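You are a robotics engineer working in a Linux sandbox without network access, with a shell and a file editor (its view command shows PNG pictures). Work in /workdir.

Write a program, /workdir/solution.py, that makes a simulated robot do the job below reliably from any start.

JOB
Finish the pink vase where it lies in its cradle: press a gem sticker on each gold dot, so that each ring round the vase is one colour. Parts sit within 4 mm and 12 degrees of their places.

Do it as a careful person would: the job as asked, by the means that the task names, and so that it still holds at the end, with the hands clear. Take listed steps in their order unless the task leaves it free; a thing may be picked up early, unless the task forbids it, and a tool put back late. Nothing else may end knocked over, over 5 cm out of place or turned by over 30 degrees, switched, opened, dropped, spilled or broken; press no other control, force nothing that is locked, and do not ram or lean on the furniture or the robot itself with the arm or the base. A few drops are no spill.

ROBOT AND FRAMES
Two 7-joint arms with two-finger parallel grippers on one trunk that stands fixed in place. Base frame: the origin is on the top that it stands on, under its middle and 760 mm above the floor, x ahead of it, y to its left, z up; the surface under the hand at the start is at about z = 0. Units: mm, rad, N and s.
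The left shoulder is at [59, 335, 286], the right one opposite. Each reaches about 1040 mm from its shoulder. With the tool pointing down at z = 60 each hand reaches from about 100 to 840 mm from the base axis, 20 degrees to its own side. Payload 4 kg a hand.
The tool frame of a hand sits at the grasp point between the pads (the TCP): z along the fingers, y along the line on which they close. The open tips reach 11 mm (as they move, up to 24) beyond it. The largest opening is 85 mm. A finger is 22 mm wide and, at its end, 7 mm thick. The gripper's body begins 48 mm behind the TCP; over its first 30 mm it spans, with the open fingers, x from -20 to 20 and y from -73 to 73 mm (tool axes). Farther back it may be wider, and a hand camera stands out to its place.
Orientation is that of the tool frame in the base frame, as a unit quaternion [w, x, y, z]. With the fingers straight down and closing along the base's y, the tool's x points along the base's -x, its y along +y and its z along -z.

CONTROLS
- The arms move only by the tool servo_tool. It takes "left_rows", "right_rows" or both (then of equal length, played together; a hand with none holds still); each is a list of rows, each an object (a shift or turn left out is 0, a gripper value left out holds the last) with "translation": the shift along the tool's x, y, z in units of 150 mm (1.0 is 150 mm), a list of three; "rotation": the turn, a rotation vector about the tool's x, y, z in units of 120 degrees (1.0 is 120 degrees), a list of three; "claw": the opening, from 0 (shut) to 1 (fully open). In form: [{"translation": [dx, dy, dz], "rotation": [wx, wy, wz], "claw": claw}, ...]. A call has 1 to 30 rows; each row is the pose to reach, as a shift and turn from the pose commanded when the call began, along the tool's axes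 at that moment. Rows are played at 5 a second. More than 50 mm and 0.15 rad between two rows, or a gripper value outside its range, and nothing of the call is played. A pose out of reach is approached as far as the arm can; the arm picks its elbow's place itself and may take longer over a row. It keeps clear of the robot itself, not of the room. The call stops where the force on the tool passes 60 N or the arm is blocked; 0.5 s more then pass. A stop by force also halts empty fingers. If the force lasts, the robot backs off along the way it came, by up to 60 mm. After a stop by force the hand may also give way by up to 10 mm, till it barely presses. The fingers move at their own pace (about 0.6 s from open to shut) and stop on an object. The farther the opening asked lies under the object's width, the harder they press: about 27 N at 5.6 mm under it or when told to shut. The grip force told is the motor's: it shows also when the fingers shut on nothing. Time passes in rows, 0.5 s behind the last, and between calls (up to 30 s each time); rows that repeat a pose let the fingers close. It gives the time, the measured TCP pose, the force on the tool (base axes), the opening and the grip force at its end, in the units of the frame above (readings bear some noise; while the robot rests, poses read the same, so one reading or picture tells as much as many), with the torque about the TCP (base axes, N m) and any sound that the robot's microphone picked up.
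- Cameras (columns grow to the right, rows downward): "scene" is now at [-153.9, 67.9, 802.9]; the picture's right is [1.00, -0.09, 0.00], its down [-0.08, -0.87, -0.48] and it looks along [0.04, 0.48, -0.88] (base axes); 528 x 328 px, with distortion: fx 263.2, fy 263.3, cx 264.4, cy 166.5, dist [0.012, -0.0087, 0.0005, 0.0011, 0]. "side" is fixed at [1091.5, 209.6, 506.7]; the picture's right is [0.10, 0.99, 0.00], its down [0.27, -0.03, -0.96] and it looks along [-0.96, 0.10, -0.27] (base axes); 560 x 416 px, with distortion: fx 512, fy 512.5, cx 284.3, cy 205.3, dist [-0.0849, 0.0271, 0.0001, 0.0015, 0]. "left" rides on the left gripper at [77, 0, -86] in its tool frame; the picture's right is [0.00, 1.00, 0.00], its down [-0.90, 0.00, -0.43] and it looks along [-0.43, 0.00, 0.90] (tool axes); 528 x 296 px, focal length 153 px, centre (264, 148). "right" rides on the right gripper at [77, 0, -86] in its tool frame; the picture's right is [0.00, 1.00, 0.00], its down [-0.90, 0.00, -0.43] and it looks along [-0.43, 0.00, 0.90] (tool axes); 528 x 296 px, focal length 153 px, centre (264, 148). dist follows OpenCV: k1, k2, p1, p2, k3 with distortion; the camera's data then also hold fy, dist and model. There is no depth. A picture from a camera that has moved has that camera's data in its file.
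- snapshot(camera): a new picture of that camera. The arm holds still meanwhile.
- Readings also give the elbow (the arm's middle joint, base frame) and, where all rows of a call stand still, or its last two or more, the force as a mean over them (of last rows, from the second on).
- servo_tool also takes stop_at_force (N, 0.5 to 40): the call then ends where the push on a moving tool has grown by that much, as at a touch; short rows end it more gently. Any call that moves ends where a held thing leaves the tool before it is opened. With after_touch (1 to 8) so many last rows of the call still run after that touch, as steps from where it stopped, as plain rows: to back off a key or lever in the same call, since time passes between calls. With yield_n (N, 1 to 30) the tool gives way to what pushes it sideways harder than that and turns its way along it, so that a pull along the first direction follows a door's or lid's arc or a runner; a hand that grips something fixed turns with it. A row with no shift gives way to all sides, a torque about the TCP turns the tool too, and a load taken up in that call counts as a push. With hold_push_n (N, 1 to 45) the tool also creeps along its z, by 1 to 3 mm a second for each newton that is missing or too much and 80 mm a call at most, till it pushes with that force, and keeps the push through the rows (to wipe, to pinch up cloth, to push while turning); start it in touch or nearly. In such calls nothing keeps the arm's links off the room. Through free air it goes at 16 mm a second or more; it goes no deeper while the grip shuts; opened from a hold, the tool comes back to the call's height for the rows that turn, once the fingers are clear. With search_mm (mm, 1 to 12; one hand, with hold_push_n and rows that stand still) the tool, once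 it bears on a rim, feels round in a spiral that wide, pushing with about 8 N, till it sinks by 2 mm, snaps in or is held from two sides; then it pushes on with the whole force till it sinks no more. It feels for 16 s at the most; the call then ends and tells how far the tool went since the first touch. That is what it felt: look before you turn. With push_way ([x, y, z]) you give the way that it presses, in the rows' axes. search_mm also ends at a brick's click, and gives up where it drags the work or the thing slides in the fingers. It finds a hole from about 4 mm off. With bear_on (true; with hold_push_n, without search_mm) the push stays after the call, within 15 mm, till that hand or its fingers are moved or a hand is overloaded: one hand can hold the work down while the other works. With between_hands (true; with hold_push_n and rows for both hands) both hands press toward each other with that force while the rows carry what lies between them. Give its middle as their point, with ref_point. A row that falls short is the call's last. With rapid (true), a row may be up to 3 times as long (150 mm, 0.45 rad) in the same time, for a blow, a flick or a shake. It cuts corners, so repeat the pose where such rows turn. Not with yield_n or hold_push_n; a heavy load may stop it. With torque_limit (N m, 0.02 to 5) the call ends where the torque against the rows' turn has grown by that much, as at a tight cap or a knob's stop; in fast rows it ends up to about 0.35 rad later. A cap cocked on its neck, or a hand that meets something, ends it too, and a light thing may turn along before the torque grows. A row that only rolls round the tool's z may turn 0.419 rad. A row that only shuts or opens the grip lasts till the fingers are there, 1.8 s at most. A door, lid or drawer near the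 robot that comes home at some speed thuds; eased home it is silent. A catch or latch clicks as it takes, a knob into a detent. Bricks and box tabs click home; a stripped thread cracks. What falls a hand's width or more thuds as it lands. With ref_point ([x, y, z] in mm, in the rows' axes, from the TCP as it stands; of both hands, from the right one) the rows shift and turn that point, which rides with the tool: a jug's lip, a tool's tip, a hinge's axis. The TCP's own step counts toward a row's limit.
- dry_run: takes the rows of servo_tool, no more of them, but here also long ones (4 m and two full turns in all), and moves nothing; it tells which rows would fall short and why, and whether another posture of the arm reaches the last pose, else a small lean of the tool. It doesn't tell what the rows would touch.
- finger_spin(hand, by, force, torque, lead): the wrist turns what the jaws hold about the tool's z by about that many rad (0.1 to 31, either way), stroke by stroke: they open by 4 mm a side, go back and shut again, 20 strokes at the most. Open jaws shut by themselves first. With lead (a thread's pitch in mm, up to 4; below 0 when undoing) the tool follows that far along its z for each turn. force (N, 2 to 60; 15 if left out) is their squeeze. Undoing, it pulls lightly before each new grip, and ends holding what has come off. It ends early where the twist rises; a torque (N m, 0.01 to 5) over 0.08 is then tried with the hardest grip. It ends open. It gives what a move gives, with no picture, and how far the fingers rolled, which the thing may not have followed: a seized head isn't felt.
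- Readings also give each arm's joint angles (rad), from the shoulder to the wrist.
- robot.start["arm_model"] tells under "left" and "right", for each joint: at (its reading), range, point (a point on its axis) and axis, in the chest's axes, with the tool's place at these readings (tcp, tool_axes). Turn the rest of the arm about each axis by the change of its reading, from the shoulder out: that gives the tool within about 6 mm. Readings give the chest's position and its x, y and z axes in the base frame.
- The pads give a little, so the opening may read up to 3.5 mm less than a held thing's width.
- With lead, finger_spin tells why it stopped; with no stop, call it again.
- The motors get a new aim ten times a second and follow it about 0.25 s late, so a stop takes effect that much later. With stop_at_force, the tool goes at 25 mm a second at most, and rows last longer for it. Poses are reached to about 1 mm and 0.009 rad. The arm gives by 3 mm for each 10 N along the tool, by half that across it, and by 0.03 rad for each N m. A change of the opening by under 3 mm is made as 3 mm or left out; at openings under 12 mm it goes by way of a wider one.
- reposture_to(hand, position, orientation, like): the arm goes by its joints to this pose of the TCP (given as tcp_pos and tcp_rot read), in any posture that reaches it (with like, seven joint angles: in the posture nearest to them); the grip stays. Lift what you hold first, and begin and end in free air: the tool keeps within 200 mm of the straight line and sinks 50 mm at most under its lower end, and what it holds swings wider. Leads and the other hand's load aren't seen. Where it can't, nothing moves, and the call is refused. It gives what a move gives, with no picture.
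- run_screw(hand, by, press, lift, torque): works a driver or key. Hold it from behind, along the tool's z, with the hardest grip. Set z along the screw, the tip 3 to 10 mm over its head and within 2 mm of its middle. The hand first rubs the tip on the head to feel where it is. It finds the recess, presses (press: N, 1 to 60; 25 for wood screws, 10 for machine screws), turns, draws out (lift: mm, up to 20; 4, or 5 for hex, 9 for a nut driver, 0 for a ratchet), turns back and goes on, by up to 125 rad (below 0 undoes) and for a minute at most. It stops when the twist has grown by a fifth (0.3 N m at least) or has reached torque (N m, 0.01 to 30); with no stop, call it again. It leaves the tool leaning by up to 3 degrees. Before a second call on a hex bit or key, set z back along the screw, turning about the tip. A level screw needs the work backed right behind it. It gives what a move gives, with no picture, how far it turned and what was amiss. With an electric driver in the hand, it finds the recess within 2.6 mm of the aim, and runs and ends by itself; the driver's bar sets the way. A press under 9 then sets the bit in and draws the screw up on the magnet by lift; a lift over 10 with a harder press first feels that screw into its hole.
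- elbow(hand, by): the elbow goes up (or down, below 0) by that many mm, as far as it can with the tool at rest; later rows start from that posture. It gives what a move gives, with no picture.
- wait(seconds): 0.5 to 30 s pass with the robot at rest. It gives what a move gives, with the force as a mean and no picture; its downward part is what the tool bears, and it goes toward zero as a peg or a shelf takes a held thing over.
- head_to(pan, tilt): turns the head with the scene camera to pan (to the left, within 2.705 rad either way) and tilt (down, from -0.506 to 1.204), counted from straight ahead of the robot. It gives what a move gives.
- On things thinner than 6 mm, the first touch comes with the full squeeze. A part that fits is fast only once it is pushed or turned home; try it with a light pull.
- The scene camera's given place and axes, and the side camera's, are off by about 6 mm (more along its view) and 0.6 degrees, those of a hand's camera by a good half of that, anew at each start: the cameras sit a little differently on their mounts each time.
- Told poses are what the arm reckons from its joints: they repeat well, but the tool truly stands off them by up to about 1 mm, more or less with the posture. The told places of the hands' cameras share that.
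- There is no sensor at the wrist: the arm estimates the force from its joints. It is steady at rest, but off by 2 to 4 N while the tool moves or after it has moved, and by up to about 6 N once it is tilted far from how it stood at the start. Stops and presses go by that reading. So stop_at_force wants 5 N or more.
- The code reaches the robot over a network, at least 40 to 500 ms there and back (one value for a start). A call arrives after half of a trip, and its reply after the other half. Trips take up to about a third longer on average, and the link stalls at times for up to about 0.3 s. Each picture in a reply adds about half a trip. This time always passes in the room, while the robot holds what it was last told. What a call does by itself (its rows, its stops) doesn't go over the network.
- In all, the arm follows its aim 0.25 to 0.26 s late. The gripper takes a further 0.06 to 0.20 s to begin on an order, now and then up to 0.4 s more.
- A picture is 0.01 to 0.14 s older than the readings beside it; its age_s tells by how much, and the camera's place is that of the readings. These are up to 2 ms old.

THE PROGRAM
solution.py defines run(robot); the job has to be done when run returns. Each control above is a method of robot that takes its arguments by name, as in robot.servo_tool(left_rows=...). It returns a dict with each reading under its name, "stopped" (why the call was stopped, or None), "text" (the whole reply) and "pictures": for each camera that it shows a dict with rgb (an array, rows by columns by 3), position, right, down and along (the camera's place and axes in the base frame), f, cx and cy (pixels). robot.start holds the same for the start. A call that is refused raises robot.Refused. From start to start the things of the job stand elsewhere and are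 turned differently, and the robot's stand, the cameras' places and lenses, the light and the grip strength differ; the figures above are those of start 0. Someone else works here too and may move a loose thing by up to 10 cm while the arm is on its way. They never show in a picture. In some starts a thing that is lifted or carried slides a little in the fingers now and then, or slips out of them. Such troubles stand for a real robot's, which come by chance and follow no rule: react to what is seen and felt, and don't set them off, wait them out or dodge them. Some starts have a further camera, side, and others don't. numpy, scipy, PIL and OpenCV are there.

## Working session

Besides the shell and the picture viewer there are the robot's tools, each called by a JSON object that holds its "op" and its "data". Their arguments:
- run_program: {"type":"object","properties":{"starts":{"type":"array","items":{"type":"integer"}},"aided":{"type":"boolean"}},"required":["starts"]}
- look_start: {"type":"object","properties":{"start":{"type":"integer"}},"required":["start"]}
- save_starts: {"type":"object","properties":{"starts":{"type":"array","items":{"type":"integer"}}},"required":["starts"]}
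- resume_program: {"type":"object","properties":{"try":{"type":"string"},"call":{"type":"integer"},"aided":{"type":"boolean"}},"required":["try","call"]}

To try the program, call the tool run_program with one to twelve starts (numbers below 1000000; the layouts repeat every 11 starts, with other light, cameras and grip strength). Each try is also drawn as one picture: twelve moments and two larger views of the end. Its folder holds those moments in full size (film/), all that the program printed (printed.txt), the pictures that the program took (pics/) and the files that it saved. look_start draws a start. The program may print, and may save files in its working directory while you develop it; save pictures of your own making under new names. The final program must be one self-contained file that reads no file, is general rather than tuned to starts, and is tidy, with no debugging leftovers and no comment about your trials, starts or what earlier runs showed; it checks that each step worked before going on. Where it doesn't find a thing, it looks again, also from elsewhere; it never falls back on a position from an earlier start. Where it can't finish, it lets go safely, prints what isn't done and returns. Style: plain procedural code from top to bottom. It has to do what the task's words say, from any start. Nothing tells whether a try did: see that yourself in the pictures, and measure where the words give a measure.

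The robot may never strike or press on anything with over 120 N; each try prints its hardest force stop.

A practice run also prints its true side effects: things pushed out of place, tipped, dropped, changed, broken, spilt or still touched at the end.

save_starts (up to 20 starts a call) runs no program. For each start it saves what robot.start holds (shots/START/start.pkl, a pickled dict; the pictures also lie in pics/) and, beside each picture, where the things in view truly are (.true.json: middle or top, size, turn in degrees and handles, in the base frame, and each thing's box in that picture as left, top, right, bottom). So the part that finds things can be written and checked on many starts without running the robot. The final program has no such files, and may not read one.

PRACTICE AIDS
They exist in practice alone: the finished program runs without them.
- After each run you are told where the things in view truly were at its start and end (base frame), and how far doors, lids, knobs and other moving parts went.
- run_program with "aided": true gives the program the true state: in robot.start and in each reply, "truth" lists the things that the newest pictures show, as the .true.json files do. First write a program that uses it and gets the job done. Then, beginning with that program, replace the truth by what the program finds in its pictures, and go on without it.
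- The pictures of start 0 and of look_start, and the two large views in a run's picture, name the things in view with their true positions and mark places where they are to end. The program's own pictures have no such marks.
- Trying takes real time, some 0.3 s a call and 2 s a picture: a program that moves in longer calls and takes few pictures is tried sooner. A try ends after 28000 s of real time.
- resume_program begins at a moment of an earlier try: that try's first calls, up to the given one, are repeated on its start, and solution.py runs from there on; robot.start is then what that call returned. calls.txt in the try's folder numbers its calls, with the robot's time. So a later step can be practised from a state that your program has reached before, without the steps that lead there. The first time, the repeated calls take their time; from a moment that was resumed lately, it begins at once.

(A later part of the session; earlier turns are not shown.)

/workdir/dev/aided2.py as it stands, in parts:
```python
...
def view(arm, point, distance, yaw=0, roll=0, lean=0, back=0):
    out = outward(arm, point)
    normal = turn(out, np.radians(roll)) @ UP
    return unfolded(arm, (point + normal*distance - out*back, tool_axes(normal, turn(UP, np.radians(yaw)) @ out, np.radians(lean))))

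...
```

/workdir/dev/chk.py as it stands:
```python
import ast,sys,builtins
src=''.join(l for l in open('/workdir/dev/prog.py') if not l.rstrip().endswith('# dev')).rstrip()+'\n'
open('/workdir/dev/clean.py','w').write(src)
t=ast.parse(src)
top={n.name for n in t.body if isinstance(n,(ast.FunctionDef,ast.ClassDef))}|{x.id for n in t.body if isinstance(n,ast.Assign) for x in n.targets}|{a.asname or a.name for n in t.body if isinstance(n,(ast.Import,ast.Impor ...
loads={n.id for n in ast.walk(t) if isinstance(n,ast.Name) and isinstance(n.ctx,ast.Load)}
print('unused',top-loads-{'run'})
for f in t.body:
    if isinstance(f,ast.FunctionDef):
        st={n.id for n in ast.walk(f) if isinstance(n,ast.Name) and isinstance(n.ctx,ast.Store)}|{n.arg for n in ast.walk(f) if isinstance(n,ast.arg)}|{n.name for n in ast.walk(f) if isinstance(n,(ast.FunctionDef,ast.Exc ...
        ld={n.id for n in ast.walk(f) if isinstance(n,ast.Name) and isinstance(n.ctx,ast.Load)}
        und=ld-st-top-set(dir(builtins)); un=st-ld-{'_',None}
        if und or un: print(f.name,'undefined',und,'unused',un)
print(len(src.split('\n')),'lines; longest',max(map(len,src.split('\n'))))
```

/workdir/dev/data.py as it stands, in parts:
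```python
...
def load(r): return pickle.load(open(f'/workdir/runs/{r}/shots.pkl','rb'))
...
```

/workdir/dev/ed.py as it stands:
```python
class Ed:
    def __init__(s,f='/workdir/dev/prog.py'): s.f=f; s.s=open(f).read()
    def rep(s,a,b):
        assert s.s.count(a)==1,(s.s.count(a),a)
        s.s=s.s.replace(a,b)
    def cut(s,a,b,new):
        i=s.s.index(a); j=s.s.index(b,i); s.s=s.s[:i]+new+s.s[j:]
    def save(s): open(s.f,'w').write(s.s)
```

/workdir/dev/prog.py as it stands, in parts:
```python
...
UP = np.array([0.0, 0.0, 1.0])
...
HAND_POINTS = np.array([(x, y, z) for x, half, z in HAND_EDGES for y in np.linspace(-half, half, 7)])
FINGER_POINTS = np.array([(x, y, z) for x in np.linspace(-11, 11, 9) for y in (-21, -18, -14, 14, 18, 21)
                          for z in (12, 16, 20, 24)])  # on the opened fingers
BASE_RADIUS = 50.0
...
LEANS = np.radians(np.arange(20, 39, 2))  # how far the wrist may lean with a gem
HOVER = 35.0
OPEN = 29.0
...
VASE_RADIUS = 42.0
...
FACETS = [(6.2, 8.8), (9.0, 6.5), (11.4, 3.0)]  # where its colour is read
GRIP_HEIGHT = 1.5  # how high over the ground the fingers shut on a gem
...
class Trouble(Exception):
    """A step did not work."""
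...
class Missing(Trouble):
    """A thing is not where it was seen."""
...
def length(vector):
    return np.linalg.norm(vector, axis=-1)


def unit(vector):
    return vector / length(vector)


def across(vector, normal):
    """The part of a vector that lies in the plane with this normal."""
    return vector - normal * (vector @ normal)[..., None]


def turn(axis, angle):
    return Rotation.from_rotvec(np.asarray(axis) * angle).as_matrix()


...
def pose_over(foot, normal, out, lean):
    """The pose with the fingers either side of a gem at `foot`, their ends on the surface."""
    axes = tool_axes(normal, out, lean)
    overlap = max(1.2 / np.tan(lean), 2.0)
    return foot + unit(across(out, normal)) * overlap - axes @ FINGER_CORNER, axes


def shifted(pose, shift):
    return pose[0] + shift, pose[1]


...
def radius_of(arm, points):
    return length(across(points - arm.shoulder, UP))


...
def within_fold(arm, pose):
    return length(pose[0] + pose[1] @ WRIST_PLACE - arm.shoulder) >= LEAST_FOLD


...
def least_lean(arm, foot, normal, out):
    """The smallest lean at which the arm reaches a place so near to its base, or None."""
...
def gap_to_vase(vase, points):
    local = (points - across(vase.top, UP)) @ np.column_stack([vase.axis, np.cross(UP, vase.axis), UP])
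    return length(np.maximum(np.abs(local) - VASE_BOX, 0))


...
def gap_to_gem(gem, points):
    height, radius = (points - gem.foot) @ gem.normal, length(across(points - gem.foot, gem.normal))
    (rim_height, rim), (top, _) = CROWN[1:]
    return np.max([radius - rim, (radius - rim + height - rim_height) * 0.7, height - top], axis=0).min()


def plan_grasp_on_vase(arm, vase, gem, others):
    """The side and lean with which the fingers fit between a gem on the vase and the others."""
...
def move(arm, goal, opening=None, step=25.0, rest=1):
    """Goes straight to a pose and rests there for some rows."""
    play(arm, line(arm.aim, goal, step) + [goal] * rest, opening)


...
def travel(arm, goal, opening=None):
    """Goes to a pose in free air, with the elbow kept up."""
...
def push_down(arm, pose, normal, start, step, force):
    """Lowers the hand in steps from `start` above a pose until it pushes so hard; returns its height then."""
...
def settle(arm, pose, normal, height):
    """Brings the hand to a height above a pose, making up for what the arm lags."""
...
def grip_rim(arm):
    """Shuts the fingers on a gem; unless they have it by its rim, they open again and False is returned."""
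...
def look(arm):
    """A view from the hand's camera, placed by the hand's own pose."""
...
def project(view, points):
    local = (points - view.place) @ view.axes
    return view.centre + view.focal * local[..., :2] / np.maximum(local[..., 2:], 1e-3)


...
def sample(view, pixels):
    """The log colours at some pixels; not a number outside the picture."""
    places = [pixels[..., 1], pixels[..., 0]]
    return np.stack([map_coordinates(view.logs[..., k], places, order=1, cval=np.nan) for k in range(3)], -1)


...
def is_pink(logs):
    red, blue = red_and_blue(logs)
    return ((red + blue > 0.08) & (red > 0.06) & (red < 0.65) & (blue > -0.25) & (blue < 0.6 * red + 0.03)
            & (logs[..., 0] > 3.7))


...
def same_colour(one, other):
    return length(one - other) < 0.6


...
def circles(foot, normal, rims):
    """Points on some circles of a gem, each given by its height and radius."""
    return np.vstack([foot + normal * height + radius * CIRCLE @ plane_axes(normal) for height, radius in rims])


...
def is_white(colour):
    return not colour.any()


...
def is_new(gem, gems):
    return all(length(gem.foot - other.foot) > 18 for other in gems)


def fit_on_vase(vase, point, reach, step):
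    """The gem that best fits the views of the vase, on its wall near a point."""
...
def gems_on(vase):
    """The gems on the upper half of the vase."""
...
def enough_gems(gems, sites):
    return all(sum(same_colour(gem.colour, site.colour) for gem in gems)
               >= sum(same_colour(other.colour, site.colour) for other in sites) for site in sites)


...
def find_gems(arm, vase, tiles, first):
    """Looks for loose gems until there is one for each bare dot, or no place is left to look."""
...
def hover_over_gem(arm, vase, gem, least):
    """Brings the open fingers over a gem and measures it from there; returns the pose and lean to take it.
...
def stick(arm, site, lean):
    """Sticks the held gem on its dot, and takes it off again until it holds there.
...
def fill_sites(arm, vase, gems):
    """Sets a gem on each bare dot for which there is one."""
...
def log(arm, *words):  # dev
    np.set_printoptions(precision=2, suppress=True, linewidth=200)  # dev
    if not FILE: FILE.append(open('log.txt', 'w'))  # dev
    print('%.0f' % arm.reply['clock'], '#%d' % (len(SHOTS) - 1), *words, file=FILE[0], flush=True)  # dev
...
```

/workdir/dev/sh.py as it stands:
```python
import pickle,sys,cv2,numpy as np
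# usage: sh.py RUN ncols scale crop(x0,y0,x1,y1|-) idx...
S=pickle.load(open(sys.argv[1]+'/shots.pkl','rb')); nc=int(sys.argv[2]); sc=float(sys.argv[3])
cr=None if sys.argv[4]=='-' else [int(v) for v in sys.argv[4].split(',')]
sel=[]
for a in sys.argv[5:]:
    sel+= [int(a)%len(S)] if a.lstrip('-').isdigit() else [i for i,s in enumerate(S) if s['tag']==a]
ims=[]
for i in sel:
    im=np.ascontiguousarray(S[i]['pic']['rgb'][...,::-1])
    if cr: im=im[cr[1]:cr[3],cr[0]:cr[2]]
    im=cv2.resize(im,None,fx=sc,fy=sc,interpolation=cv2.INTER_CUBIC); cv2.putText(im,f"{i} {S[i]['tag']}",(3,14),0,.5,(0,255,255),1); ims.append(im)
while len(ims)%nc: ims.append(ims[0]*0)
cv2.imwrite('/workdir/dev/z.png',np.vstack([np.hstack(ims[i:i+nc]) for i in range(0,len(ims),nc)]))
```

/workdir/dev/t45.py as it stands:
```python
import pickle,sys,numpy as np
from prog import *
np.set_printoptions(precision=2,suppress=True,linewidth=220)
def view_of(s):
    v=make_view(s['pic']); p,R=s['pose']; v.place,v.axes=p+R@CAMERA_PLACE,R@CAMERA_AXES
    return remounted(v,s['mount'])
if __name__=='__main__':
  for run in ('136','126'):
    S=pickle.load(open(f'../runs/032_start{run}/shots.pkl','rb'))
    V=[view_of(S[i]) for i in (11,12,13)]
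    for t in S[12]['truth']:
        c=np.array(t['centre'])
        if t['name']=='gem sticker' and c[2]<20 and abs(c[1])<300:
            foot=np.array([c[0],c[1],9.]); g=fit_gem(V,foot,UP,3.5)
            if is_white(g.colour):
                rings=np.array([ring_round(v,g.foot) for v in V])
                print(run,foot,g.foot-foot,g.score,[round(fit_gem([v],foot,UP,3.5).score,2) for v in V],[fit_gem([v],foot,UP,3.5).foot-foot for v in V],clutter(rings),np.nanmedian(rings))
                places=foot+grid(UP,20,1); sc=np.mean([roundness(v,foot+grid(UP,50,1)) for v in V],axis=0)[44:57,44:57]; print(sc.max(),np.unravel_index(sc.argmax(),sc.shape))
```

```bash
cd /workdir/dev; cat > t57.py <<'EOF'
import pickle,numpy as np,prog as P,cv2
np.set_printoptions(precision=2,suppress=True,linewidth=220)
D=pickle.load(open('final_surveys.pkl','rb'))
R=[]
for d,i,v,T in D:
    G=P.gems_on(v)
    for g in G:
        if g.normal[2]<0.55: continue
        c=g.foot+g.normal*5.35; e=P.length(T-c).min()
        V=sorted(v.views,key=lambda w:P.unit(g.foot-w.place)@g.normal)[:3]
        f=np.vstack([P.sample(w,P.project(w,P.circles(g.foot,g.normal,P.FACETS))) for w in V])
        pk=P.is_pink(f).mean()
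        if (2.5<e<7) or (e>=7 and pk<0.4 and g.score>1.15): print(d,i,g.foot,'ang %.0f'%np.degrees(np.arccos(g.normal[2])),'e %.1f s %.2f pink %.2f'%(e,g.score,pk),g.colour,c-T[P.length(T-c).argmin()],len(T))
EOF
python t57.py
```

```text
032_start127 65 [120.19 405.8   89.85] ang 52 e 38.4 s 1.28 pink 0.00 [ 0.37 -0.93] [ 21.43 -28.16 -14.88] 11
032_start127 65 [ 91.48 402.45 105.8 ] ang 6 e 33.5 s 1.27 pink 0.23 [0. 0.] [-10.92 -31.55   3.12] 11
032_start128 68 [118.73 406.42  89.98] ang 54 e 37.2 s 1.27 pink 0.00 [ 0.41 -0.91] [ 20.05 -27.58 -14.87] 11
032_start129 54 [  -9.45 -403.34   99.35] ang 33 e 32.9 s 1.24 pink 0.01 [ 0.45 -0.89] [-8.38 31.63 -3.17] 8
032_start130 65 [ -11.12 -405.83   99.6 ] ang 33 e 29.5 s 1.48 pink 0.00 [ 0.41 -0.91] [-11.05  27.11  -3.92] 11
032_start130 65 [  18.42 -402.67  105.71] ang 11 e 37.9 s 1.21 pink 0.06 [0. 0.] [22.42 30.35  2.97] 11
032_start131 68 [118.02 406.96  94.57] ang 45 e 34.3 s 1.51 pink 0.00 [ 0.4  -0.92] [ 18.83 -26.96  -9.67] 11
032_start132 62 [ 91.59 402.22 105.84] ang 8 e 33.7 s 1.28 pink 0.07 [0. 0.] [-10.63 -31.78   3.13] 10
032_start132 62 [119.1  405.07  90.15] ang 52 e 38.2 s 1.27 pink 0.02 [0.55 0.84] [ 20.29 -28.93 -14.53] 10
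032_start133 76 [  -9.46 -404.77   98.81] ang 32 e 31.0 s 1.35 pink 0.00 [ 0.35 -0.94] [-9.27 29.17 -4.64] 11
032_start133 76 [  20.   -402.2   104.43] ang 10 e 39.8 s 1.17 pink 0.16 [0. 0.] [23.91 31.82  1.7 ] 11
032_start133 76 [  32.2  -508.17  101.28] ang 26 e 3.7 s 1.21 pink 0.13 [0. 0.] [ 0.51 -3.13 -1.89] 11
032_start134 65 [118.72 406.82  92.24] ang 49 e 36.5 s 1.34 pink 0.00 [ 0.42 -0.91] [ 19.75 -28.14 -12.24] 11
032_start134 65 [101.59 502.45 103.39] ang 24 e 2.7 s 1.26 pink 0.25 [0. 0.] [ 0.74 -2.53  0.29] 11
032_start135 47 [117.56 515.62  89.05] ang 55 e 2.9 s 2.55 pink 0.00 [-0.83 -0.55] [-0.04 -0.38 -2.92] 5
032_start135 47 [117.03 535.83  89.78] ang 52 e 19.9 s 1.41 pink 0.39 [-0.85 -0.52] [-0.74 19.83 -1.95] 5
032_start135 47 [ 89.79 402.78 106.17] ang 9 e 32.8 s 1.34 pink 0.00 [0. 0.] [-12.37 -30.22   3.46] 5
032_start135 47 [ 48.18 507.8   87.72] ang 54 e 29.5 s 1.38 pink 0.17 [0. 0.] [-23.15   2.8  -18.13] 5
032_start135 47 [117.96 406.49  88.47] ang 56 e 36.8 s 1.23 pink 0.00 [ 0.27 -0.96] [ 19.4  -26.51 -16.55] 5
032_start136 39 [  -9.62 -403.55   98.04] ang 38 e 33.5 s 1.35 pink 0.02 [ 0.4  -0.92] [-9.88 31.45 -5.71] 4
033_start113 68 [120.59 406.62  90.84] ang 51 e 34.6 s 1.28 pink 0.00 [ 0.41 -0.91] [ 17.74 -27.3  -11.79] 11
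033_start113 68 [ 91.   402.75 106.11] ang 4 e 35.3 s 1.19 pink 0.06 [0. 0.] [-15.58 -31.24   5.44] 11
033_start128 76 [105.1  526.66 105.93] ang 9 e 4.4 s 2.85 pink 0.00 [-0.83 -0.56] [1.13 0.46 4.22] 11
033_start128 76 [103.37 544.86  98.56] ang 36 e 5.5 s 2.62 pink 0.02 [-0.79  0.61] [-0.5  -1.99 -5.12] 11
033_start128 76 [ 68.22 528.16 105.93] ang 9 e 3.6 s 2.70 pink 0.00 [-0.84 -0.54] [1.25 0.97 3.21] 11
033_start128 76 [ 65.03 545.1   99.45] ang 33 e 4.9 s 2.44 pink 0.07 [-0.76  0.65] [-1.85 -1.95 -4.08] 11
033_start128 76 [ 50.02 554.66  91.49] ang 49 e 23.0 s 2.07 pink 0.31 [-0.57  0.82] [-16.81   8.71 -13.02] 11
033_start128 76 [135.01 551.09  91.69] ang 49 e 34.1 s 1.79 pink 0.01 [-0.76  0.65] [ 31.17   5.13 -12.8 ] 11
033_start128 76 [135.6  535.06 103.28] ang 21 e 33.2 s 1.66 pink 0.10 [-0.84 -0.55] [31.67  9.99  1.27] 11
033_start128 76 [156.74 537.94 101.53] ang 29 e 53.7 s 1.62 pink 0.00 [ 0.43 -0.9 ] [52.84 -9.49 -1.78] 11
033_start128 76 [140.24 487.83  92.68] ang 47 e 28.8 s 1.55 pink 0.00 [-0.72 -0.7 ] [ 23.09 -17.08  -2.67] 11
033_start128 76 [-15.11 501.69  99.27] ang 33 e 82.5 s 1.43 pink 0.00 [ 0.46 -0.89] [-82.23  -5.25  -4.26] 11
033_start128 76 [155.98 518.55 106.41] ang 0 e 44.6 s 1.38 pink 0.00 [ 0.42 -0.91] [38.98 17.57 12.76] 11
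033_start128 76 [ 55.35 514.02 105.62] ang 14 e 14.9 s 1.44 pink 0.14 [-0.78 -0.63] [-11.7    8.76   2.82] 11
033_start128 76 [121.89 505.48 103.99] ang 17 e 11.6 s 1.28 pink 0.15 [0. 0.] [ 4.82  2.88 10.09] 11
033_start128 76 [ 44.62 535.97 104.28] ang 19 e 24.4 s 1.29 pink 0.00 [-0.82 -0.57] [-22.31   9.7    1.34] 11
033_start128 76 [158.7  495.37  99.68] ang 33 e 42.8 s 1.32 pink 0.00 [ 0.43 -0.9 ] [41.58 -8.54  5.17] 11
033_start128 76 [-17.21 557.56  91.25] ang 52 e 85.9 s 1.25 pink 0.00 [ 0.39 -0.92] [-84.04  11.75 -13.43] 11
033_start128 76 [ 42.53 496.71  97.33] ang 37 e 27.5 s 1.29 pink 0.00 [-0.78 -0.63] [-24.6  -10.53  -6.41] 11
033_start128 76 [-11.52 520.3  106.2 ] ang 4 e 79.0 s 1.27 pink 0.00 [ 0.39 -0.92] [-78.54  -8.04   3.54] 11
033_start128 76 [ 32.15 558.16  87.82] ang 55 e 40.6 s 1.28 pink 0.06 [ 0.43 -0.9 ] [-34.68 -12.48 -17.08] 11
033_start129 65 [ -11.19 -404.08   98.42] ang 37 e 32.5 s 1.24 pink 0.01 [ 0.45 -0.9 ] [-11.43  29.92  -5.33] 11
033_start132 65 [ 92.03 402.31 106.04] ang 6 e 34.8 s 1.27 pink 0.12 [0. 0.] [-11.42 -32.68   3.36] 11
033_start132 65 [121.17 406.72  89.83] ang 54 e 38.5 s 1.18 pink 0.00 [ 0.32 -0.95] [ 21.49 -28.23 -15.02] 11
033_start135 68 [118.2  406.03  89.49] ang 54 e 37.4 s 1.30 pink 0.00 [ 0.31 -0.95] [ 19.51 -27.97 -15.35] 11
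033_start135 68 [ 90.5  404.58 105.69] ang 8 e 31.8 s 1.23 pink 0.05 [0. 0.] [-11.74 -29.42   2.99] 11
033_start137 77 [  -1.89 -529.19  104.72] ang 23 e 2.8 s 2.76 pink 0.00 [-0.84 -0.53] [0.06 0.79 2.67] 11
033_start137 77 [  -0.9  -551.4   105.02] ang 21 e 2.6 s 2.60 pink 0.00 [-0.77  0.64] [0.17 1.58 2.01] 11
033_start137 77 [  -0.99 -504.09  105.16] ang 20 e 2.9 s 1.47 pink 0.19 [0. 0.] [0.15 1.89 2.17] 11
033_start138 65 [119.01 404.79  87.63] ang 55 e 38.9 s 1.21 pink 0.01 [ 0.38 -0.93] [ 20.42 -28.21 -17.34] 11
033_start138 65 [ 90.84 403.66 105.4 ] ang 9 e 31.6 s 1.17 pink 0.28 [0. 0.] [-11.31 -29.34   2.68] 11
033_start139 68 [120.61 408.29  89.44] ang 52 e 37.0 s 1.38 pink 0.01 [ 0.35 -0.94] [ 21.84 -25.67 -15.28] 11
033_start140 68 [  -9.89 -404.38  100.22] ang 31 e 33.2 s 1.33 pink 0.00 [ 0.47 -0.88] [-9.66 31.59 -3.2 ] 11
033_start141 65 [ -11.95 -404.03   98.06] ang 38 e 33.8 s 1.22 pink 0.01 [ 0.36 -0.93] [-12.24  30.93  -5.72] 11
033_start142 65 [119.37 406.23  90.15] ang 52 e 37.5 s 1.23 pink 0.00 [ 0.33 -0.95] [ 20.61 -27.72 -14.59] 11
034_start113 71 [119.77 405.56  89.05] ang 54 e 37.1 s 1.22 pink 0.00 [ 0.4  -0.92] [ 20.12 -27.39 -14.84] 11
034_start113 71 [ 90.79 402.96 105.8 ] ang 7 e 32.8 s 1.19 pink 0.08 [0. 0.] [-12.55 -30.03   4.11] 11
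034_start128 65 [108.87 404.86  99.51] ang 31 e 30.6 s 1.25 pink 0.01 [0. 0.] [  8.62 -29.11  -3.9 ] 11
034_start143 65 [119.8  406.98  89.  ] ang 54 e 37.8 s 1.17 pink 0.02 [ 0.42 -0.91] [ 21.15 -26.97 -15.88] 11
034_start144 65 [ -10.18 -404.58   99.67] ang 33 e 31.8 s 1.21 pink 0.00 [ 0.22 -0.97] [-9.07 30.39 -2.82] 11
034_start145 65 [117.75 405.54  93.07] ang 47 e 36.6 s 1.21 pink 0.00 [ 0.41 -0.91] [ 18.69 -29.42 -11.31] 11
034_start145 65 [ 92.89 403.53 105.97] ang 8 e 33.0 s 1.18 pink 0.29 [0. 0.] [ -9.37 -31.46   3.27] 11
034_start146 35 [ 93.3  402.85 105.18] ang 9 e 33.7 s 1.23 pink 0.00 [0. 0.] [ -9.83 -32.15   2.46] 3
034_start146 35 [ 50.75 512.93  87.13] ang 54 e 68.2 s 1.23 pink 0.19 [0. 0.] [-57.57  31.93 -17.72] 3
034_start147 65 [  18.88 -402.69  105.39] ang 9 e 39.6 s 1.23 pink 0.02 [0. 0.] [22.71 32.32  2.68] 11
034_start147 65 [ -20.31 -407.52   90.49] ang 50 e 37.5 s 1.40 pink 0.00 [ 0.41 -0.91] [-21.4   27.44 -14.06] 11
034_start147 65 [  47.55 -443.42   87.27] ang 54 e 58.2 s 1.42 pink 0.38 [0.59 0.81] [ 54.87  -8.38 -17.58] 11
034_start148 56 [  32.15 -509.    101.9 ] ang 28 e 5.4 s 1.08 pink 0.34 [0. 0.] [ 1.63 -4.98 -1.36] 8
034_start148 56 [ -11.48 -403.59   97.87] ang 36 e 33.5 s 1.16 pink 0.00 [ 0.43 -0.9 ] [-10.65  31.37  -4.81] 8
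034_start149 71 [109.2  404.13  99.76] ang 33 e 32.4 s 1.26 pink 0.01 [0. 0.] [  9.12 -30.87  -3.76] 11
034_start150 68 [101.3  578.41 102.13] ang 22 e 2.6 s 2.42 pink 0.00 [0.53 0.85] [ 0.32  2.43 -0.92] 11
034_start150 68 [108.86 404.82  99.04] ang 33 e 30.8 s 1.25 pink 0.02 [0. 0.] [  8.8  -29.15  -4.49] 11
034_start151 65 [  -8.58 -403.03  100.2 ] ang 32 e 32.2 s 1.25 pink 0.00 [ 0.27 -0.96] [-8.4  30.94 -3.25] 11
034_start152 83 [ -18.01 -405.59   93.45] ang 46 e 35.7 s 1.16 pink 0.00 [ 0.36 -0.93] [-18.84  28.38 -10.83] 11
034_start152 83 [  -0.5  -403.01  104.3 ] ang 18 e 31.0 s 1.20 pink 0.07 [0. 0.] [ 0.85 30.97  1.39] 11
```

```bash
cd /workdir/dev; cat > e43.py <<'EOF'
from ed import Ed
e=Ed()
e.cut('def plan_grasp_on_vase','# ---------------------------------------------------------------- moving','''def plan_grasp_on_vase(arm, vase, gem, least):
    """The side and lean with which the fingers fit between a stray gem on the vase and its neighbours."""
    options = []
    for yaw in np.radians(np.arange(-105, 106, 15)):
        out = turn(gem.normal, yaw) @ vase.axis
        for lean in LEANS[LEANS >= least]:
            place, axes = pose_over(gem.foot, gem.normal, out, lean)
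            gap = min([gap_to_gem(other, place + FINGER_POINTS @ axes.T) for other in gem.neighbours] + [2.0])
            to_base = radius_of(arm, place + HAND_POINTS @ axes.T).min() - BASE_RADIUS
            if gap > -1 and to_base > 6 and axes[2, 2] < -0.5 and within_fold(arm, (place, axes)):
                options.append((lean + 0.1 * abs(yaw) - gap, out, lean))
    if not options:
        raise Missing("a gem lies on the vase where the hand cannot take it")
    return min(options, key=lambda option: option[0])[1:]


''')
e.cut('def fit_on_vase','def survey_spot','')
e.cut('def enough_gems','def in_work_area','''def lacking(colour, gems, sites):
    """Whether there are fewer gems of a colour than dots for it."""
    return sum(same_colour(gem.colour, colour) for gem in gems) < sum(same_colour(site.colour, colour) for site in sites)


''')
e.rep('''            if enough_gems(gems, vase.sites):
''','''            if not any(lacking(site.colour, gems, vase.sites) for site in vase.sites):
''')
e.rep('''# ---------------------------------------------------------------- handling a gem
''','''def fit_on_vase(vase, point, reach, step):
    """The gem that best fits the views of the vase, on its wall near a point; it scores less for pink facets."""
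    radial = across(point - vase.top + UP * VASE_RADIUS, vase.axis)
    normal = unit(radial)
    foot = point - radial + normal * VASE_RADIUS
    facing = sorted(vase.views, key=lambda view: unit(foot - view.place) @ normal)[:3]
    gem = fit_gem(facing, foot, normal, reach, step)
    gem.score -= is_pink(facets_of(facing, gem.foot, normal)).mean()
    return gem


def gems_on(vase):
    """The gems on the upper half of the vase."""
    normals = [turn(vase.axis, angle) @ UP for angle in np.radians(np.arange(-75, 76, 15))]
    rough = [fit_on_vase(vase, vase.top + vase.axis * along + (normal - UP) * VASE_RADIUS, 7.5, 1.5)
             for along in np.arange(-78, 79, 12) for normal in normals]
    gems = []
    for gem in sorted(rough, key=lambda gem: gem.score, reverse=True):
        if gem.score > (1.1 if is_white(gem.colour) else 1.7) and is_new(gem, gems):
            gems.append(fit_on_vase(vase, gem.foot, 3, 0.5))
    return gems


def strays_on(vase, dots, loose):
    """Gems that lie on top of the vase where no dot was, if there are too few loose ones of their colour."""
    gems = gems_on(vase)
    for gem in gems:
        gem.neighbours = [other for other in gems if other is not gem]
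    return [gem for gem in gems if lacking(gem.colour, loose, vase.sites)
            and gem.normal[2] > 0.55 and length(dots - gem.foot).min() > 5]


# ---------------------------------------------------------------- handling a gem
''')
e.rep('''def fit_gem(views, foot, normal, reach, step=0.5):''','''def facets_of(views, foot, normal):
    return np.vstack([sample(view, project(view, circles(foot, normal, FACETS))) for view in views])


def fit_gem(views, foot, normal, reach, step=0.5):''')
e.rep('''    facets = np.vstack([sample(view, project(view, circles(foot, normal, FACETS))) for view in views])
''','''    facets = facets_of(views, foot, normal)
''')
e.cut('def pick(arm','def let_go','''def take(arm, pose, normal, start):
    """Feels for the ground beside a gem, shuts the fingers just over it and lifts; returns whether they have the gem."""
    arm.taken_at = pose
    height = push_down(arm, pose, normal, start, 1.0, 4.0)
    if height < 3:
        settle(arm, pose, normal, height + GRIP_HEIGHT)
        if grip_rim(arm):
            move(arm, shifted(pose, normal * 25), step=10)
            return True
    move(arm, shifted(pose, normal * HOVER), step=10)
    return False


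def pick(arm, vase, gem, site):
    """Takes a gem by its rim, off the table, a tile or the vase; returns the lean at which the hand holds it."""
    least = least_lean(arm, site.dot, site.normal, site.axis)
    if least is None:
        raise Trouble("a dot lies out of the hand's reach")
    if gap_to_vase(vase, gem.foot) == 0:
        out, lean = plan_grasp_on_vase(arm, vase, gem, least)
        log(arm, 'stray', gem.foot, gem.normal, '%.2f' % gem.score, out, np.degrees(lean))  # dev
        pose = pose_over(gem.foot, gem.normal, out, lean)
        travel(arm, shifted(pose, gem.normal * HOVER), OPEN)
        look(arm)  # dev
        if take(arm, pose, gem.normal, 11.0):
            return lean
    else:
        for _ in range(3):
            pose, lean = hover_over_gem(arm, vase, gem, least)
            if take(arm, pose, UP, 3.0):
                return lean
    raise Missing("a gem could not be taken")


''')
e.rep('''            stick(arm, site, lean)
            break
''','''            stick(arm, site, lean)
            vase.sites = [other for other in vase.sites if other is not site]
            break
''')
e.rep('''    tiles, mishaps = [], []
    for _ in range(6):
        try:
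            fill_sites(arm, vase, find_gems(arm, vase, tiles, mishaps))
''','''    dots, tiles, mishaps = np.array([site.dot for site in vase.sites]), [], []
    if len(dots) < 11: dots = np.array([(x + (85 if dots[0, 1] > 0 else 15), (434.5 + 23.5 * k) * np.sign(dots[0, 1]), 102.7) for k in range(7) for x in (-16.1, 16.1)])  # dev
    for _ in range(6):
        try:
            loose = find_gems(arm, vase, tiles, mishaps)
            fill_sites(arm, vase, strays_on(vase, dots, loose))
            fill_sites(arm, vase, loose)
''')
e.save()
EOF
python e43.py; python chk.py
cat > t56.py <<'EOF'
import pickle,glob,re,sys,numpy as np,prog as P
from t45 import view_of
from types import SimpleNamespace as NS
out=[]
for d in sorted(glob.glob('../runs/03[234]_*')):
    S=pickle.load(open(d+'/shots.pkl','rb')); n=0
    for l in open(d+'/log.txt'):
        m=re.match(r'\d+ #(\d+) fine \[(.*?)\] \[(.*?)\] BA',l)
        if m and n<3:
            n+=1
            i=int(m[1]); c=np.array(m[2].split(),float); a=P.unit(np.array(m[3].split(),float))
            T={tuple(t['centre']):t for s in S[i-5:i+1] for t in s['truth'] or [] if t['name']=='gem sticker' and t['centre'][2]>60}
            out.append((d[8:],i,NS(top=c+P.UP*42,axis=a,views=[view_of({**s,'mount':S[-1]['mount']}) for s in S[i-5:i+1]]),np.array(list(T)).reshape(-1,3)))
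pickle.dump(out,open('final_surveys.pkl','wb'))
print(len(out))
EOF
python t56.py
cat > t57.py <<'EOF'
import pickle,numpy as np,prog as P,cv2
from types import SimpleNamespace as NS
np.set_printoptions(precision=1,suppress=True,linewidth=220)
D=pickle.load(open('final_surveys.pkl','rb'))
for d,i,v,T in D:
    sg=np.sign(v.top[1]); x0=85 if sg>0 else 15
    dots=np.array([(x+x0,(434.5+23.5*k)*sg,102.7) for k in range(7) for x in (-16.1,16.1)])
    v.sites=[NS(colour=np.array(c)) for c in ([0,0],[.55,.83],[-.78,.62],[-.85,-.52])]
    arm=NS(shoulder=np.array([60,330*sg,286.]))
    G=P.gems_on(v); top=[g for g in G if g.normal[2]>0.55]
    if len(top)!=len(T) or len(G)-len(top)<14: print(d,i,len(T),len(top),len(G)-len(top))
    for g in P.strays_on(v,dots,[]):
        c=g.foot+g.normal*5.35; e=T[P.length(T-c).argmin()]-c if len(T) else None
        try: out,lean=P.plan_grasp_on_vase(arm,v,g,P.LEANS[0]); pl=(out,np.degrees(lean))
        except P.Missing: pl=None
        print('  STRAY',d,i,g.foot,'ang %.0f'%np.degrees(np.arccos(g.normal[2])),'s %.2f'%g.score,g.colour,e,pl)
EOF
python t57.py
```

```text
unused set()
1100 lines; longest 128
49
032_start126 7 0 0 13
032_start126 62 10 10 13
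032_start127 7 0 0 13
032_start128 7 0 0 13
032_start129 7 0 0 12
032_start129 54 8 7 11
032_start129 88 10 9 12
032_start130 7 0 0 13
032_start131 7 0 0 13
032_start132 7 0 0 13
032_start133 7 0 0 12
032_start134 7 0 0 13
032_start135 7 0 0 13
032_start135 47 5 5 13
  STRAY 032_start135 47 [117.5 515.5  89.1] ang 54 s 2.55 [-0.8 -0.6] [0.2 0.5 2.7] (array([-0.6,  0. ,  0.8]), np.float64(38.0))
032_start135 102 10 10 13
  STRAY 032_start135 102 [114.3 516.   92.6] ang 47 s 2.66 [-0.8 -0.5] [-0.2 -0.1  0.8] (array([-0.7, -0. ,  0.7]), np.float64(38.0))
032_start136 7 0 0 12
032_start136 39 4 4 12
033_start10 7 0 0 13
033_start113 7 0 0 12
033_start128 76 11 8 2
  STRAY 033_start128 76 [105.1 526.7 105.9] ang 9 s 2.86 [-0.8 -0.6] [-1.1 -0.5 -4.2] (array([-0.2,  1. , -0.1]), np.float64(20.0))
  STRAY 033_start128 76 [103.4 544.9  98.6] ang 36 s 2.60 [-0.8  0.6] [0.5 2.  5.1] (array([ 0.5, -0.7,  0.5]), np.float64(20.0))
  STRAY 033_start128 76 [ 65.  545.1  99.5] ang 33 s 2.37 [-0.8  0.6] [1.9 2.  4.1] (array([ 0.7, -0.6,  0.4]), np.float64(20.0))
  STRAY 033_start128 76 [ 49.8 554.7  91.5] ang 49 s 1.76 [-0.6  0.8] [17.  -8.8 13.1] (array([ 1. , -0.2,  0.2]), np.float64(20.0))
  STRAY 033_start128 76 [135.7 550.2  92.7] ang 46 s 1.75 [-0.8  0.6] [-31.8  -4.1  11.6] (array([ 1., -0.,  0.]), np.float64(20.0))
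  STRAY 033_start128 76 [122.3 504.4 103.6] ang 19 s 1.20 [0. 0.] [-5.3 -1.6 -9.6] (array([0.3, 0.9, 0.3]), np.float64(24.000000000000004))
  STRAY 033_start128 76 [ 56.2 506.9 103.5] ang 23 s 1.18 [0. 0.] [10.9 -0.8 -0.4] (array([0.3, 0.9, 0.4]), np.float64(32.0))
033_start128 114 11 9 12
  STRAY 033_start128 114 [113.8 500.   94. ] ang 44 s 1.55 [0. 0.] [-0.5  1.   1.1] (array([-0.7,  0. ,  0.7]), np.float64(20.0))
033_start129 7 0 0 11
033_start132 7 0 0 13
033_start135 7 0 0 13
033_start137 7 0 0 13
033_start138 7 0 0 13
033_start139 7 0 0 12
033_start140 7 0 0 12
033_start141 7 0 0 12
033_start142 7 0 0 13
034_start113 7 0 0 13
034_start128 7 0 0 13
034_start143 7 0 0 13
034_start145 7 0 0 12
034_start146 7 0 0 13
034_start146 35 3 3 13
034_start146 62 5 4 13
034_start147 7 0 0 13
034_start148 7 0 0 13
034_start148 56 8 8 13
  STRAY 034_start148 56 [  21.6 -434.   105.1] ang 10 s 2.72 [-0.8  0.6] [-0.5 -1.   0.6] (array([-0.7, -0.7,  0.1]), np.float64(28.0))
034_start148 97 11 11 12
  STRAY 034_start148 97 [  21.4 -434.3  105.2] ang 10 s 2.70 [-0.8  0.6] [-0.3 -0.7  0.5] (array([-0.7, -0.7,  0.1]), np.float64(28.0))
034_start149 7 0 0 13
034_start150 7 0 0 13
034_start151 7 0 0 13
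034_start152 7 0 0 13
```

```bash
cd /workdir/dev; cat > t58.py <<'EOF'
import pickle,numpy as np,prog as P,cv2
np.set_printoptions(precision=2,suppress=True,linewidth=220)
D=pickle.load(open('final_surveys.pkl','rb'))
R=[];M=[]
for d,i,v,T in D:
    if i==76: continue
    sg=np.sign(v.top[1]); x0=85 if sg>0 else 15
    side=np.array([(x0+x,(434.5+23.5*k)*sg,64+47.35*np.cos(np.radians(67.5))) for k in range(7) for x in (-43.7,43.7)])
    A=np.vstack([T,side])
    normals=[P.turn(v.axis,a)@P.UP for a in np.radians(np.arange(-75,76,15))]
    rough=[P.fit_on_vase(v,v.top+v.axis*al+(n-P.UP)*42,7.5,1.5) for al in np.arange(-78,79,12) for n in normals]
    G=[]
    for g in sorted(rough,key=lambda g:-g.score):
        if g.score>0.3 and P.is_new(g,G): G.append(P.fit_on_vase(v,g.foot,3,.5))
    C=np.array([g.foot+g.normal*5.35 for g in G])
    for g,c in zip(G,C):
        R.append((P.length(A-c).min(),g.score,np.degrees(np.arccos(g.normal[2])),P.is_white(g.colour)))
    M.append([P.length(C-s).min() for s in side][::int(1)])
R=np.array(R,float);M=np.array(M)
for nm,m in (('true side',(R[:,0]<6)&(R[:,2]>58)),('true top',(R[:,0]<6)&(R[:,2]<=58)),('false side',(R[:,0]>=6)&(R[:,2]>58)),('false top',(R[:,0]>=6)&(R[:,2]<=58))):
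    print(nm,m.sum(),np.percentile(R[m,1],[0,2,10,25,50,75,90,98,100]))
print((M>6).mean(0).reshape(7,2).T); print(np.median(M,0).reshape(7,2).T)
EOF
python t58.py
```

```text
true side 480 [0.89 1.41 1.79 2.33 2.54 2.63 2.68 2.73 2.82]
true top 103 [1.02 1.15 1.31 2.29 2.71 2.8  2.86 2.9  2.91]
false side 200 [0.32 0.83 1.33 1.48 1.63 1.8  1.94 2.02 2.08]
false top 74 [-0.03  0.23  0.35  0.41  0.5   0.61  1.    1.14  1.14]
[[0.42 0.44 0.42 0.62 0.   0.   0.  ]
 [0.46 0.58 0.54 0.52 0.   0.   0.  ]]
[[ 2.23  1.77  2.14  6.71  0.9   1.    1.44]
 [ 5.68 11.47  9.05  6.18  1.01  0.99  1.4 ]]
```

```bash
cd /workdir/dev; cat > e44.py <<'EOF'
from ed import Ed
e=Ed()
e.rep('''TILE_TOP = 9.0
''','''SIDE_ROWS = np.radians([-67.5, 67.5])  # how far round from the top the nearest finished rows of gems run
TILE_TOP = 9.0
''')
e.rep('''def room(arm, vase, pose):''','''def on_wall(vase, along, angle):
    """A place on the vase's wall, so far along it and round from its top."""
    normal = turn(vase.axis, angle) @ UP
    return SimpleNamespace(foot=vase.top + vase.axis * along + (normal - UP) * VASE_RADIUS, normal=normal)


def room(arm, vase, pose):''')
e.rep('''    """The side and lean with which the fingers fit between a stray gem on the vase and its neighbours."""
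    options = []
''','''    """The side and lean with which the fingers fit between a stray gem on the vase and its neighbours."""
    others = gem.neighbours + [on_wall(vase, along, angle) for along in range(-80, 81, 8) for angle in SIDE_ROWS]
    options = []
''')
e.rep('''for other in gem.neighbours] + [2.0])
''','''for other in others] + [2.0])
''')
e.rep('''gap > -1 and''','''gap > -2 and''')
e.cut('def gems_on(vase)','# ---------------------------------------------------------------- handling','''def gems_on(vase):
    """The gems on top of the vase, between its side rows."""
    rough = [fit_on_vase(vase, on_wall(vase, along, angle).foot, 7.5, 1.5)
             for along in range(-78, 79, 12) for angle in np.radians(range(-75, 76, 15))]
    gems = []
    for gem in sorted(rough, key=lambda gem: gem.score, reverse=True):
        if gem.score > (1.1 if is_white(gem.colour) else 1.7) and is_new(gem, gems):
            gems.append(fit_on_vase(vase, gem.foot, 3, 0.5))
    return [gem for gem in gems if gem.normal[2] > 0.55]


def strays_on(vase, dots, loose):
    """Gems that lie on the vase where no dot was, if there are too few loose ones of their colour."""
    gems = gems_on(vase)
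    for gem in gems:
        gem.neighbours = [other for other in gems if other is not gem]
    return [gem for gem in gems if lacking(gem.colour, loose, vase.sites) and length(dots - gem.foot).min() > 5]


''')
e.save()
EOF
python e44.py; python chk.py; sed -i 's/ or len(G)-len(top)<14//' t57.py; python t57.py | grep -v "128 76"; cp prog.py ../solution.py; sed -n 335,345p ../runs/034_start148/calls.txt; grep -n "^[0-9]* 27[0-9]\.\|^[0-9]* 26[0-9]\." ../runs/034_start146/calls.txt
```

```text
unused set()
1106 lines; longest 128
032_start129 54 8 7 0
032_start129 88 10 9 0
  STRAY 032_start135 47 [117.5 515.5  89.1] ang 54 s 2.55 [-0.8 -0.6] [0.2 0.5 2.7] None
  STRAY 032_start135 102 [114.3 516.   92.6] ang 47 s 2.66 [-0.8 -0.5] [-0.2 -0.1  0.8] (array([-0.7, -0. ,  0.7]), np.float64(38.0))
033_start128 114 11 9 0
  STRAY 033_start128 114 [113.8 500.   94. ] ang 44 s 1.55 [0. 0.] [-0.5  1.   1.1] (array([-0.7,  0. ,  0.7]), np.float64(29.999999999999996))
034_start146 62 5 4 0
  STRAY 034_start148 56 [  21.6 -434.   105.1] ang 10 s 2.72 [-0.8  0.6] [-0.5 -1.   0.6] (array([-0.7, -0.7,  0.1]), np.float64(28.0))
  STRAY 034_start148 97 [  21.4 -434.3  105.2] ang 10 s 2.70 [-0.8  0.6] [-0.3 -0.7  0.5] (array([-0.7, -0.7,  0.1]), np.float64(28.0))
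335 518.1 s servo_tool
336 519.4 s servo_tool
337 521.1 s servo_tool
338 522.5 s servo_tool
339 529.0 s servo_tool
340 532.9 s servo_tool
341 534.2 s servo_tool
342 535.2 s servo_tool
343 537.7 s servo_tool
344 541.0 s reposture_to
345 542.4 s servo_tool
142:142 260.1 s servo_tool
143:143 261.3 s servo_tool
144:144 262.5 s servo_tool
145:145 263.7 s servo_tool
146:146 265.1 s servo_tool
147:147 266.9 s servo_tool
148:148 268.5 s servo_tool
149:149 270.1 s servo_tool
150:150 273.7 s servo_tool
151:151 274.0 s snapshot
152:152 275.5 s servo_tool
153:153 279.5 s servo_tool
```

```bash
cd /workdir/dev; sed -i 's/if gap > -2 and/if gap > -4 and/' prog.py; cp prog.py ../solution.py
```

```text
(no output)
```

{"op": "resume_program", "data": {"try": "runs/034_start148", "call": 343, "aided": true}}

```text
start 148: the program ran to its end; ended at 1529 s after 527 calls; force stops 0; side effects: none; picture: runs/035_start148/film.png
truly, at the start (base frame, mm): gem sticker middle [147.0, -719.0, 14.0], turned 90.0 degrees; gem sticker middle [37.0, -212.0, 14.0], turned 69.0 degrees; gem sticker middle [147.0, -769.0, 14.0], turned 90.0 degrees; gem sticker middle [55.0, -166.0, 14.0], turned 69.0 degrees; gem sticker middle [53.0, -719.0, 14.0], turned 90.0 degrees; gem sticker middle [-6.0, -196.0, 14.0], turned 69.0 degrees; gem sticker middle [53.0, -769.0, 14.0], turned 90.0 degrees; gem sticker middle [81.0, -229.0, 14.0], turned 69.0 degrees; gem sticker middle [99.0, -182.0, 14.0], turned 69.0 degrees; gem sticker middle [100.0, -769.0, 14.0], turned 90.0 degrees; gem sticker middle [100.0, -719.0, 14.0], turned 90.0 degrees
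truly, at the end (base frame, mm): gem sticker middle [-4.0, -575.0, 107.0], turned 76.0 degrees; gem sticker middle [-4.0, -457.0, 108.0], turned -70.0 degrees; gem sticker middle [-4.0, -482.0, 108.0], turned 76.0 degrees; gem sticker middle [33.0, -504.0, 108.0], turned -75.0 degrees; gem sticker middle [33.0, -528.0, 108.0], turned 92.0 degrees; gem sticker middle [33.0, -552.0, 108.0], turned 103.0 degrees; gem sticker middle [33.0, -575.0, 108.0], turned 90.0 degrees; gem sticker middle [-4.0, -435.0, 107.0], turned -77.0 degrees; gem sticker middle [100.0, -182.0, 14.0], turned 69.0 degrees; gem sticker middle [-3.0, -529.0, 108.0], turned 75.0 degrees; gem sticker middle [-4.0, -506.0, 108.0], turned 76.0 degrees; pink vase middle [15.0, -505.0, 60.0], turned 90.0 degrees; sticker tile middle [99.0, -745.0, 5.0], turned 90.0 degrees; marbled cradle middle [15.0, -505.0, 22.0], turned 90.0 degrees
truly, parts that move: tripod leg turns from 0 (shut) to 62 (open) degrees: -0 at the start, -0 to -0 on the way, -0 at the end; tripod leg turns from 0 (shut) to 62 (open) degrees: -0 at the start, -0 to -0 on the way, -0 at the end; tripod leg turns from 0 (shut) to 62 (open) degrees: -0 at the start, -0 to -0 on the way, -0 at the end; tripod leg turns from 0 (shut) to 62 (open) degrees: -0 at the start, -0 to -0 on the way, -0 at the end
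Not done: 1 gold dots are still bare.
```

```bash
cd /workdir; grep -v "travel\|site\|POSTURE" runs/035_start148/log.txt | cut -c1-170 | head -110
```

```text
579 #7 rough [  16.45 -503.79  106.  ] [ 0. -1. -0.]
579 #7 fine [  15.22 -503.8    64.14] [-0.01 -1.    0.  ] BA 4 [6, 6, 6, 6] rms 0.04 [3.53 4.3  2.29] [ 0.02  0.05 -0.21] [259.55 160.7 ] sway 0.4
579 #7 spot [  96.79 -767.53   16.  ]
590 #10 gem [  52.18 -768.91    9.  ] [0.57 0.82] 2.72 2.92
590 #10 gem [ 146.86 -719.38    9.  ] [0.6 0.8] 2.61 2.75
590 #10 spot [  95.01 -194.21   16.  ]
615 #13 gem [ 100.27 -182.44    9.  ] [-0.77  0.63] 2.49 2.55
615 #13 spot [-112.97 -591.43   16.  ]
640 #16 spot [  73.44 -639.59   16.  ]
665 #19 gem [ 145.98 -719.62    9.  ] [0.56 0.83] 2.83 3.00
665 #19 gem [  51.87 -768.89    9.  ] [0.57 0.82] 2.82 2.99
665 #19 spot [ 146.86 -719.38    9.  ]
681 #22 gem [ 146.44 -719.41    9.  ] [0.56 0.83] 2.81 2.99
681 #22 gem [  51.88 -768.71    9.  ] [0.55 0.84] 2.74 2.94
681 #22 spot [ 150.22 -505.2   106.14]
699 #25 GEM [  21.81 -433.8   105.73] [  30.89 -552.32  102.89]
699 #25 stray [  21.81 -433.8   105.73] [ 0.15 -0.    0.99] 2.70 [-0.71 -0.7   0.11] 26.0
724 #26 push 11.0:10.8 -0.5 0.4 0.8 1.6 1.3 0.4 0.6 1.2 0.8 1.6 0.1 1.3 2.3 4.8 -3.0:-2.0
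729 #26 settle -0.5 -0.5 -0.5
730 #26 grip 20.0
732 #26 low to [  28. -436.  157.] [-2.3  0.1 -0.4  2.4 -0.   1.  -0.4]
735 #27 dot [ 0.05  0.56 -0.02]
749 #27 push 7.0:6.7 -0.1 -1.4 -1.3 -0.9 -0.8 -1.5 -0.5 1.3 1.3 3.0 7.2 -1.8:0.2
749 #27 held -0.9 prior 0.0
754 #28 released h 0.2 slide -0.7 true [-0.08  0.21  0.17]
758 #29 done -0.4 -0.9 2.56 true [-0.08  0.21  0.17]
758 #29 GEM [  52.18 -768.91    9.  ] [  30.72 -575.95  102.88]
762 #30 hover [ 0.19 -0.32  0.  ] [0.57 0.82] 2.80 lean 20 true [ 0.62 -0.25 -0.35]
770 #30 push 3.0:3.1 -0.2 -1.4 -1.1 1.0 2.2 4.2 -3.0:-0.4
772 #30 settle 1.1 1.1 -0.1
773 #30 grip 20.0
777 #30 low to [  53. -663.  115.] [-1.8  0.7 -0.5  1.8  0.5  1.2 -0.6]
779 #31 dot [ 0.22  0.68 -0.09]
792 #31 push 7.0:7.3 0.5 0.1 0.3 1.6 -0.3 -0.1 0.4 0.5 2.6 6.4 -1.0:1.4
792 #31 held 0.5 prior 0.0
797 #32 released h 1.4 slide 0.2 true [-0.12 -0.29  0.25]
800 #33 done -0.0 -1.3 2.63 true [-0.12 -0.29  0.25]
800 #33 GEM [ 146.86 -719.38    9.  ] [  -1.57 -575.81  102.98]
804 #34 hover [-1.11 -0.04  0.  ] [0.56 0.83] 2.80 lean 20 true [ 0.12  0.62 -0.35]
812 #34 push 3.0:3.2 0.4 0.8 0.4 1.3 2.6 4.9 -3.0:-0.4
815 #34 settle 1.1 1.7 0.3
817 #34 grip 19.6
820 #34 low to [  78. -663.  100.] [-2.1  0.7 -0.7  1.8  0.4  1.1 -0.2]
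823 #35 dot [-0.46  0.98 -0.2 ]
836 #35 push 7.0:7.2 -0.1 0.6 0.8 0.7 -0.4 -0.1 -0.1 0.0 0.6 5.4 -1.0:0.9
836 #35 held 1.1 prior 0.0
841 #36 released h 0.9 slide -0.2 true [-0.21  0.18 -0.7 ]
844 #37 done -0.8 0.5 2.49 true [-0.21  0.18 -0.7 ]
888 #45 rough [  14.83 -498.59  106.14] [ 0.01 -1.   -0.  ]
888 #45 fine [  14.52 -498.59   64.19] [ 0.01 -1.    0.  ] BA 1 [6] rms 0.01 [-0. -0.  0.] [0. 0. 0.] None sway 0.3
888 #45 spot [  96.79 -767.53   16.  ]
897 #48 spot [   6.2 -663.7   16. ]
914 #51 spot [  94.52 -194.32   16.  ]
939 #54 gem [ 100.23 -182.6     9.  ] [-0.77  0.64] 2.56 2.62
939 #54 spot [ 149.52 -497.78  106.19]
1018 #65 rough [  14.19 -498.82  106.19] [ 0. -1. -0.]
1018 #65 fine [  14.3  -498.82   64.17] [ 0.01 -1.    0.  ] BA 1 [6] rms 0.02 [-0. -0. -0.] [ 0. -0. -0.] None sway 0.4
1018 #65 spot [  96.79 -767.53   16.  ]
1028 #68 spot [  31.22 -675.83   16.  ]
1044 #71 spot [  95.02 -194.48   16.  ]
1070 #74 gem [ 100.15 -182.42    9.  ] [-0.77  0.63] 2.48 2.53
1070 #74 spot [ 149.29 -498.03  106.17]
1146 #85 rough [  13.2  -499.18  106.17] [ 0.02 -1.   -0.  ]
1146 #85 fine [  13.69 -499.17   64.1 ] [ 0.02 -1.    0.  ] BA 1 [6] rms 0.01 [-0. -0.  0.] [ 0. -0. -0.] None sway 0.3
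1146 #85 spot [  96.79 -767.53   16.  ]
1156 #88 spot [  31.22 -675.83   16.  ]
1171 #91 spot [  94.14 -194.22   16.  ]
1195 #94 gem [ 100.37 -182.34    9.  ] [-0.78  0.63] 2.53 2.60
1195 #94 spot [ 148.66 -495.92  106.1 ]
1271 #105 rough [  13.36 -498.92  106.1 ] [ 0.02 -1.   -0.  ]
1271 #105 fine [  13.58 -498.92   64.07] [ 0.02 -1.    0.  ] BA 1 [6] rms 0.02 [-0. -0. -0.] [ 0. -0. -0.] None sway 0.4
1271 #105 spot [  96.79 -767.53   16.  ]
1280 #108 spot [  31.22 -675.83   16.  ]
1296 #111 spot [  94.3  -194.66   16.  ]
1321 #114 gem [ 100.11 -182.48    9.  ] [-0.77  0.63] 2.49 2.56
1321 #114 spot [ 148.55 -495.92  106.07]
1400 #125 rough [  13.42 -498.53  106.07] [ 0.02 -1.   -0.  ]
1400 #125 fine [  13.71 -498.53   64.02] [ 0.02 -1.    0.  ] BA 1 [6] rms 0.01 [-0. -0. -0.] [ 0. -0. -0.] None sway 0.3
1400 #125 spot [  96.79 -767.53   16.  ]
1410 #128 spot [  31.22 -675.83   16.  ]
1425 #131 spot [  94.38 -194.58   16.  ]
1450 #134 gem [ 100.37 -182.47    9.  ] [-0.77  0.64] 2.53 2.59
1450 #134 spot [ 148.68 -495.71  106.02]
1528 #145 rough [  14.03 -498.14  106.02] [ 0.01 -1.   -0.  ]
1528 #145 fine [  13.37 -498.15   64.13] [ 0.01 -1.    0.  ] BA 1 [6] rms 0.01 [-0. -0.  0.] [ 0. -0. -0.] None sway 0.2
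```

```bash
cd /workdir; grep "site" runs/035_start148/log.txt | cut -c1-170 | head; cd dev; python sh.py ../runs/035_start148 3 1 - 2 3 4 5 6 7
```

```text
579 #7 site [  30.89 -552.32  102.89] [ 0.39 -0.    0.92] 42.0 [-0.77  0.64]
579 #7 site [  -1.44 -552.18  102.9 ] [-0.38  0.    0.92] 42.0 [-0.77  0.64]
579 #7 site [  30.72 -575.95  102.88] [ 0.39 -0.    0.92] 42.0 [0.57 0.82]
579 #7 site [  -1.57 -575.81  102.98] [-0.38  0.    0.92] 42.0 [0.56 0.83]
888 #45 site [  -1.47 -552.15  102.89] [-0.39 -0.    0.92] 42.0 [-0.77  0.63]
1018 #65 site [  -1.55 -552.12  102.94] [-0.38 -0.    0.92] 42.0 [-0.78  0.63]
1146 #85 site [  -1.52 -552.14  102.72] [-0.39 -0.01  0.92] 42.0 [-0.78  0.63]
1271 #105 site [  -1.46 -552.09  102.81] [-0.39 -0.01  0.92] 42.0 [-0.78  0.63]
1400 #125 site [  -1.41 -552.13  102.75] [-0.39 -0.01  0.92] 42.0 [-0.78  0.63]
1528 #145 site [  -1.6  -552.04  103.21] [-0.37 -0.    0.93] 42.0 [-0.77  0.64]
```

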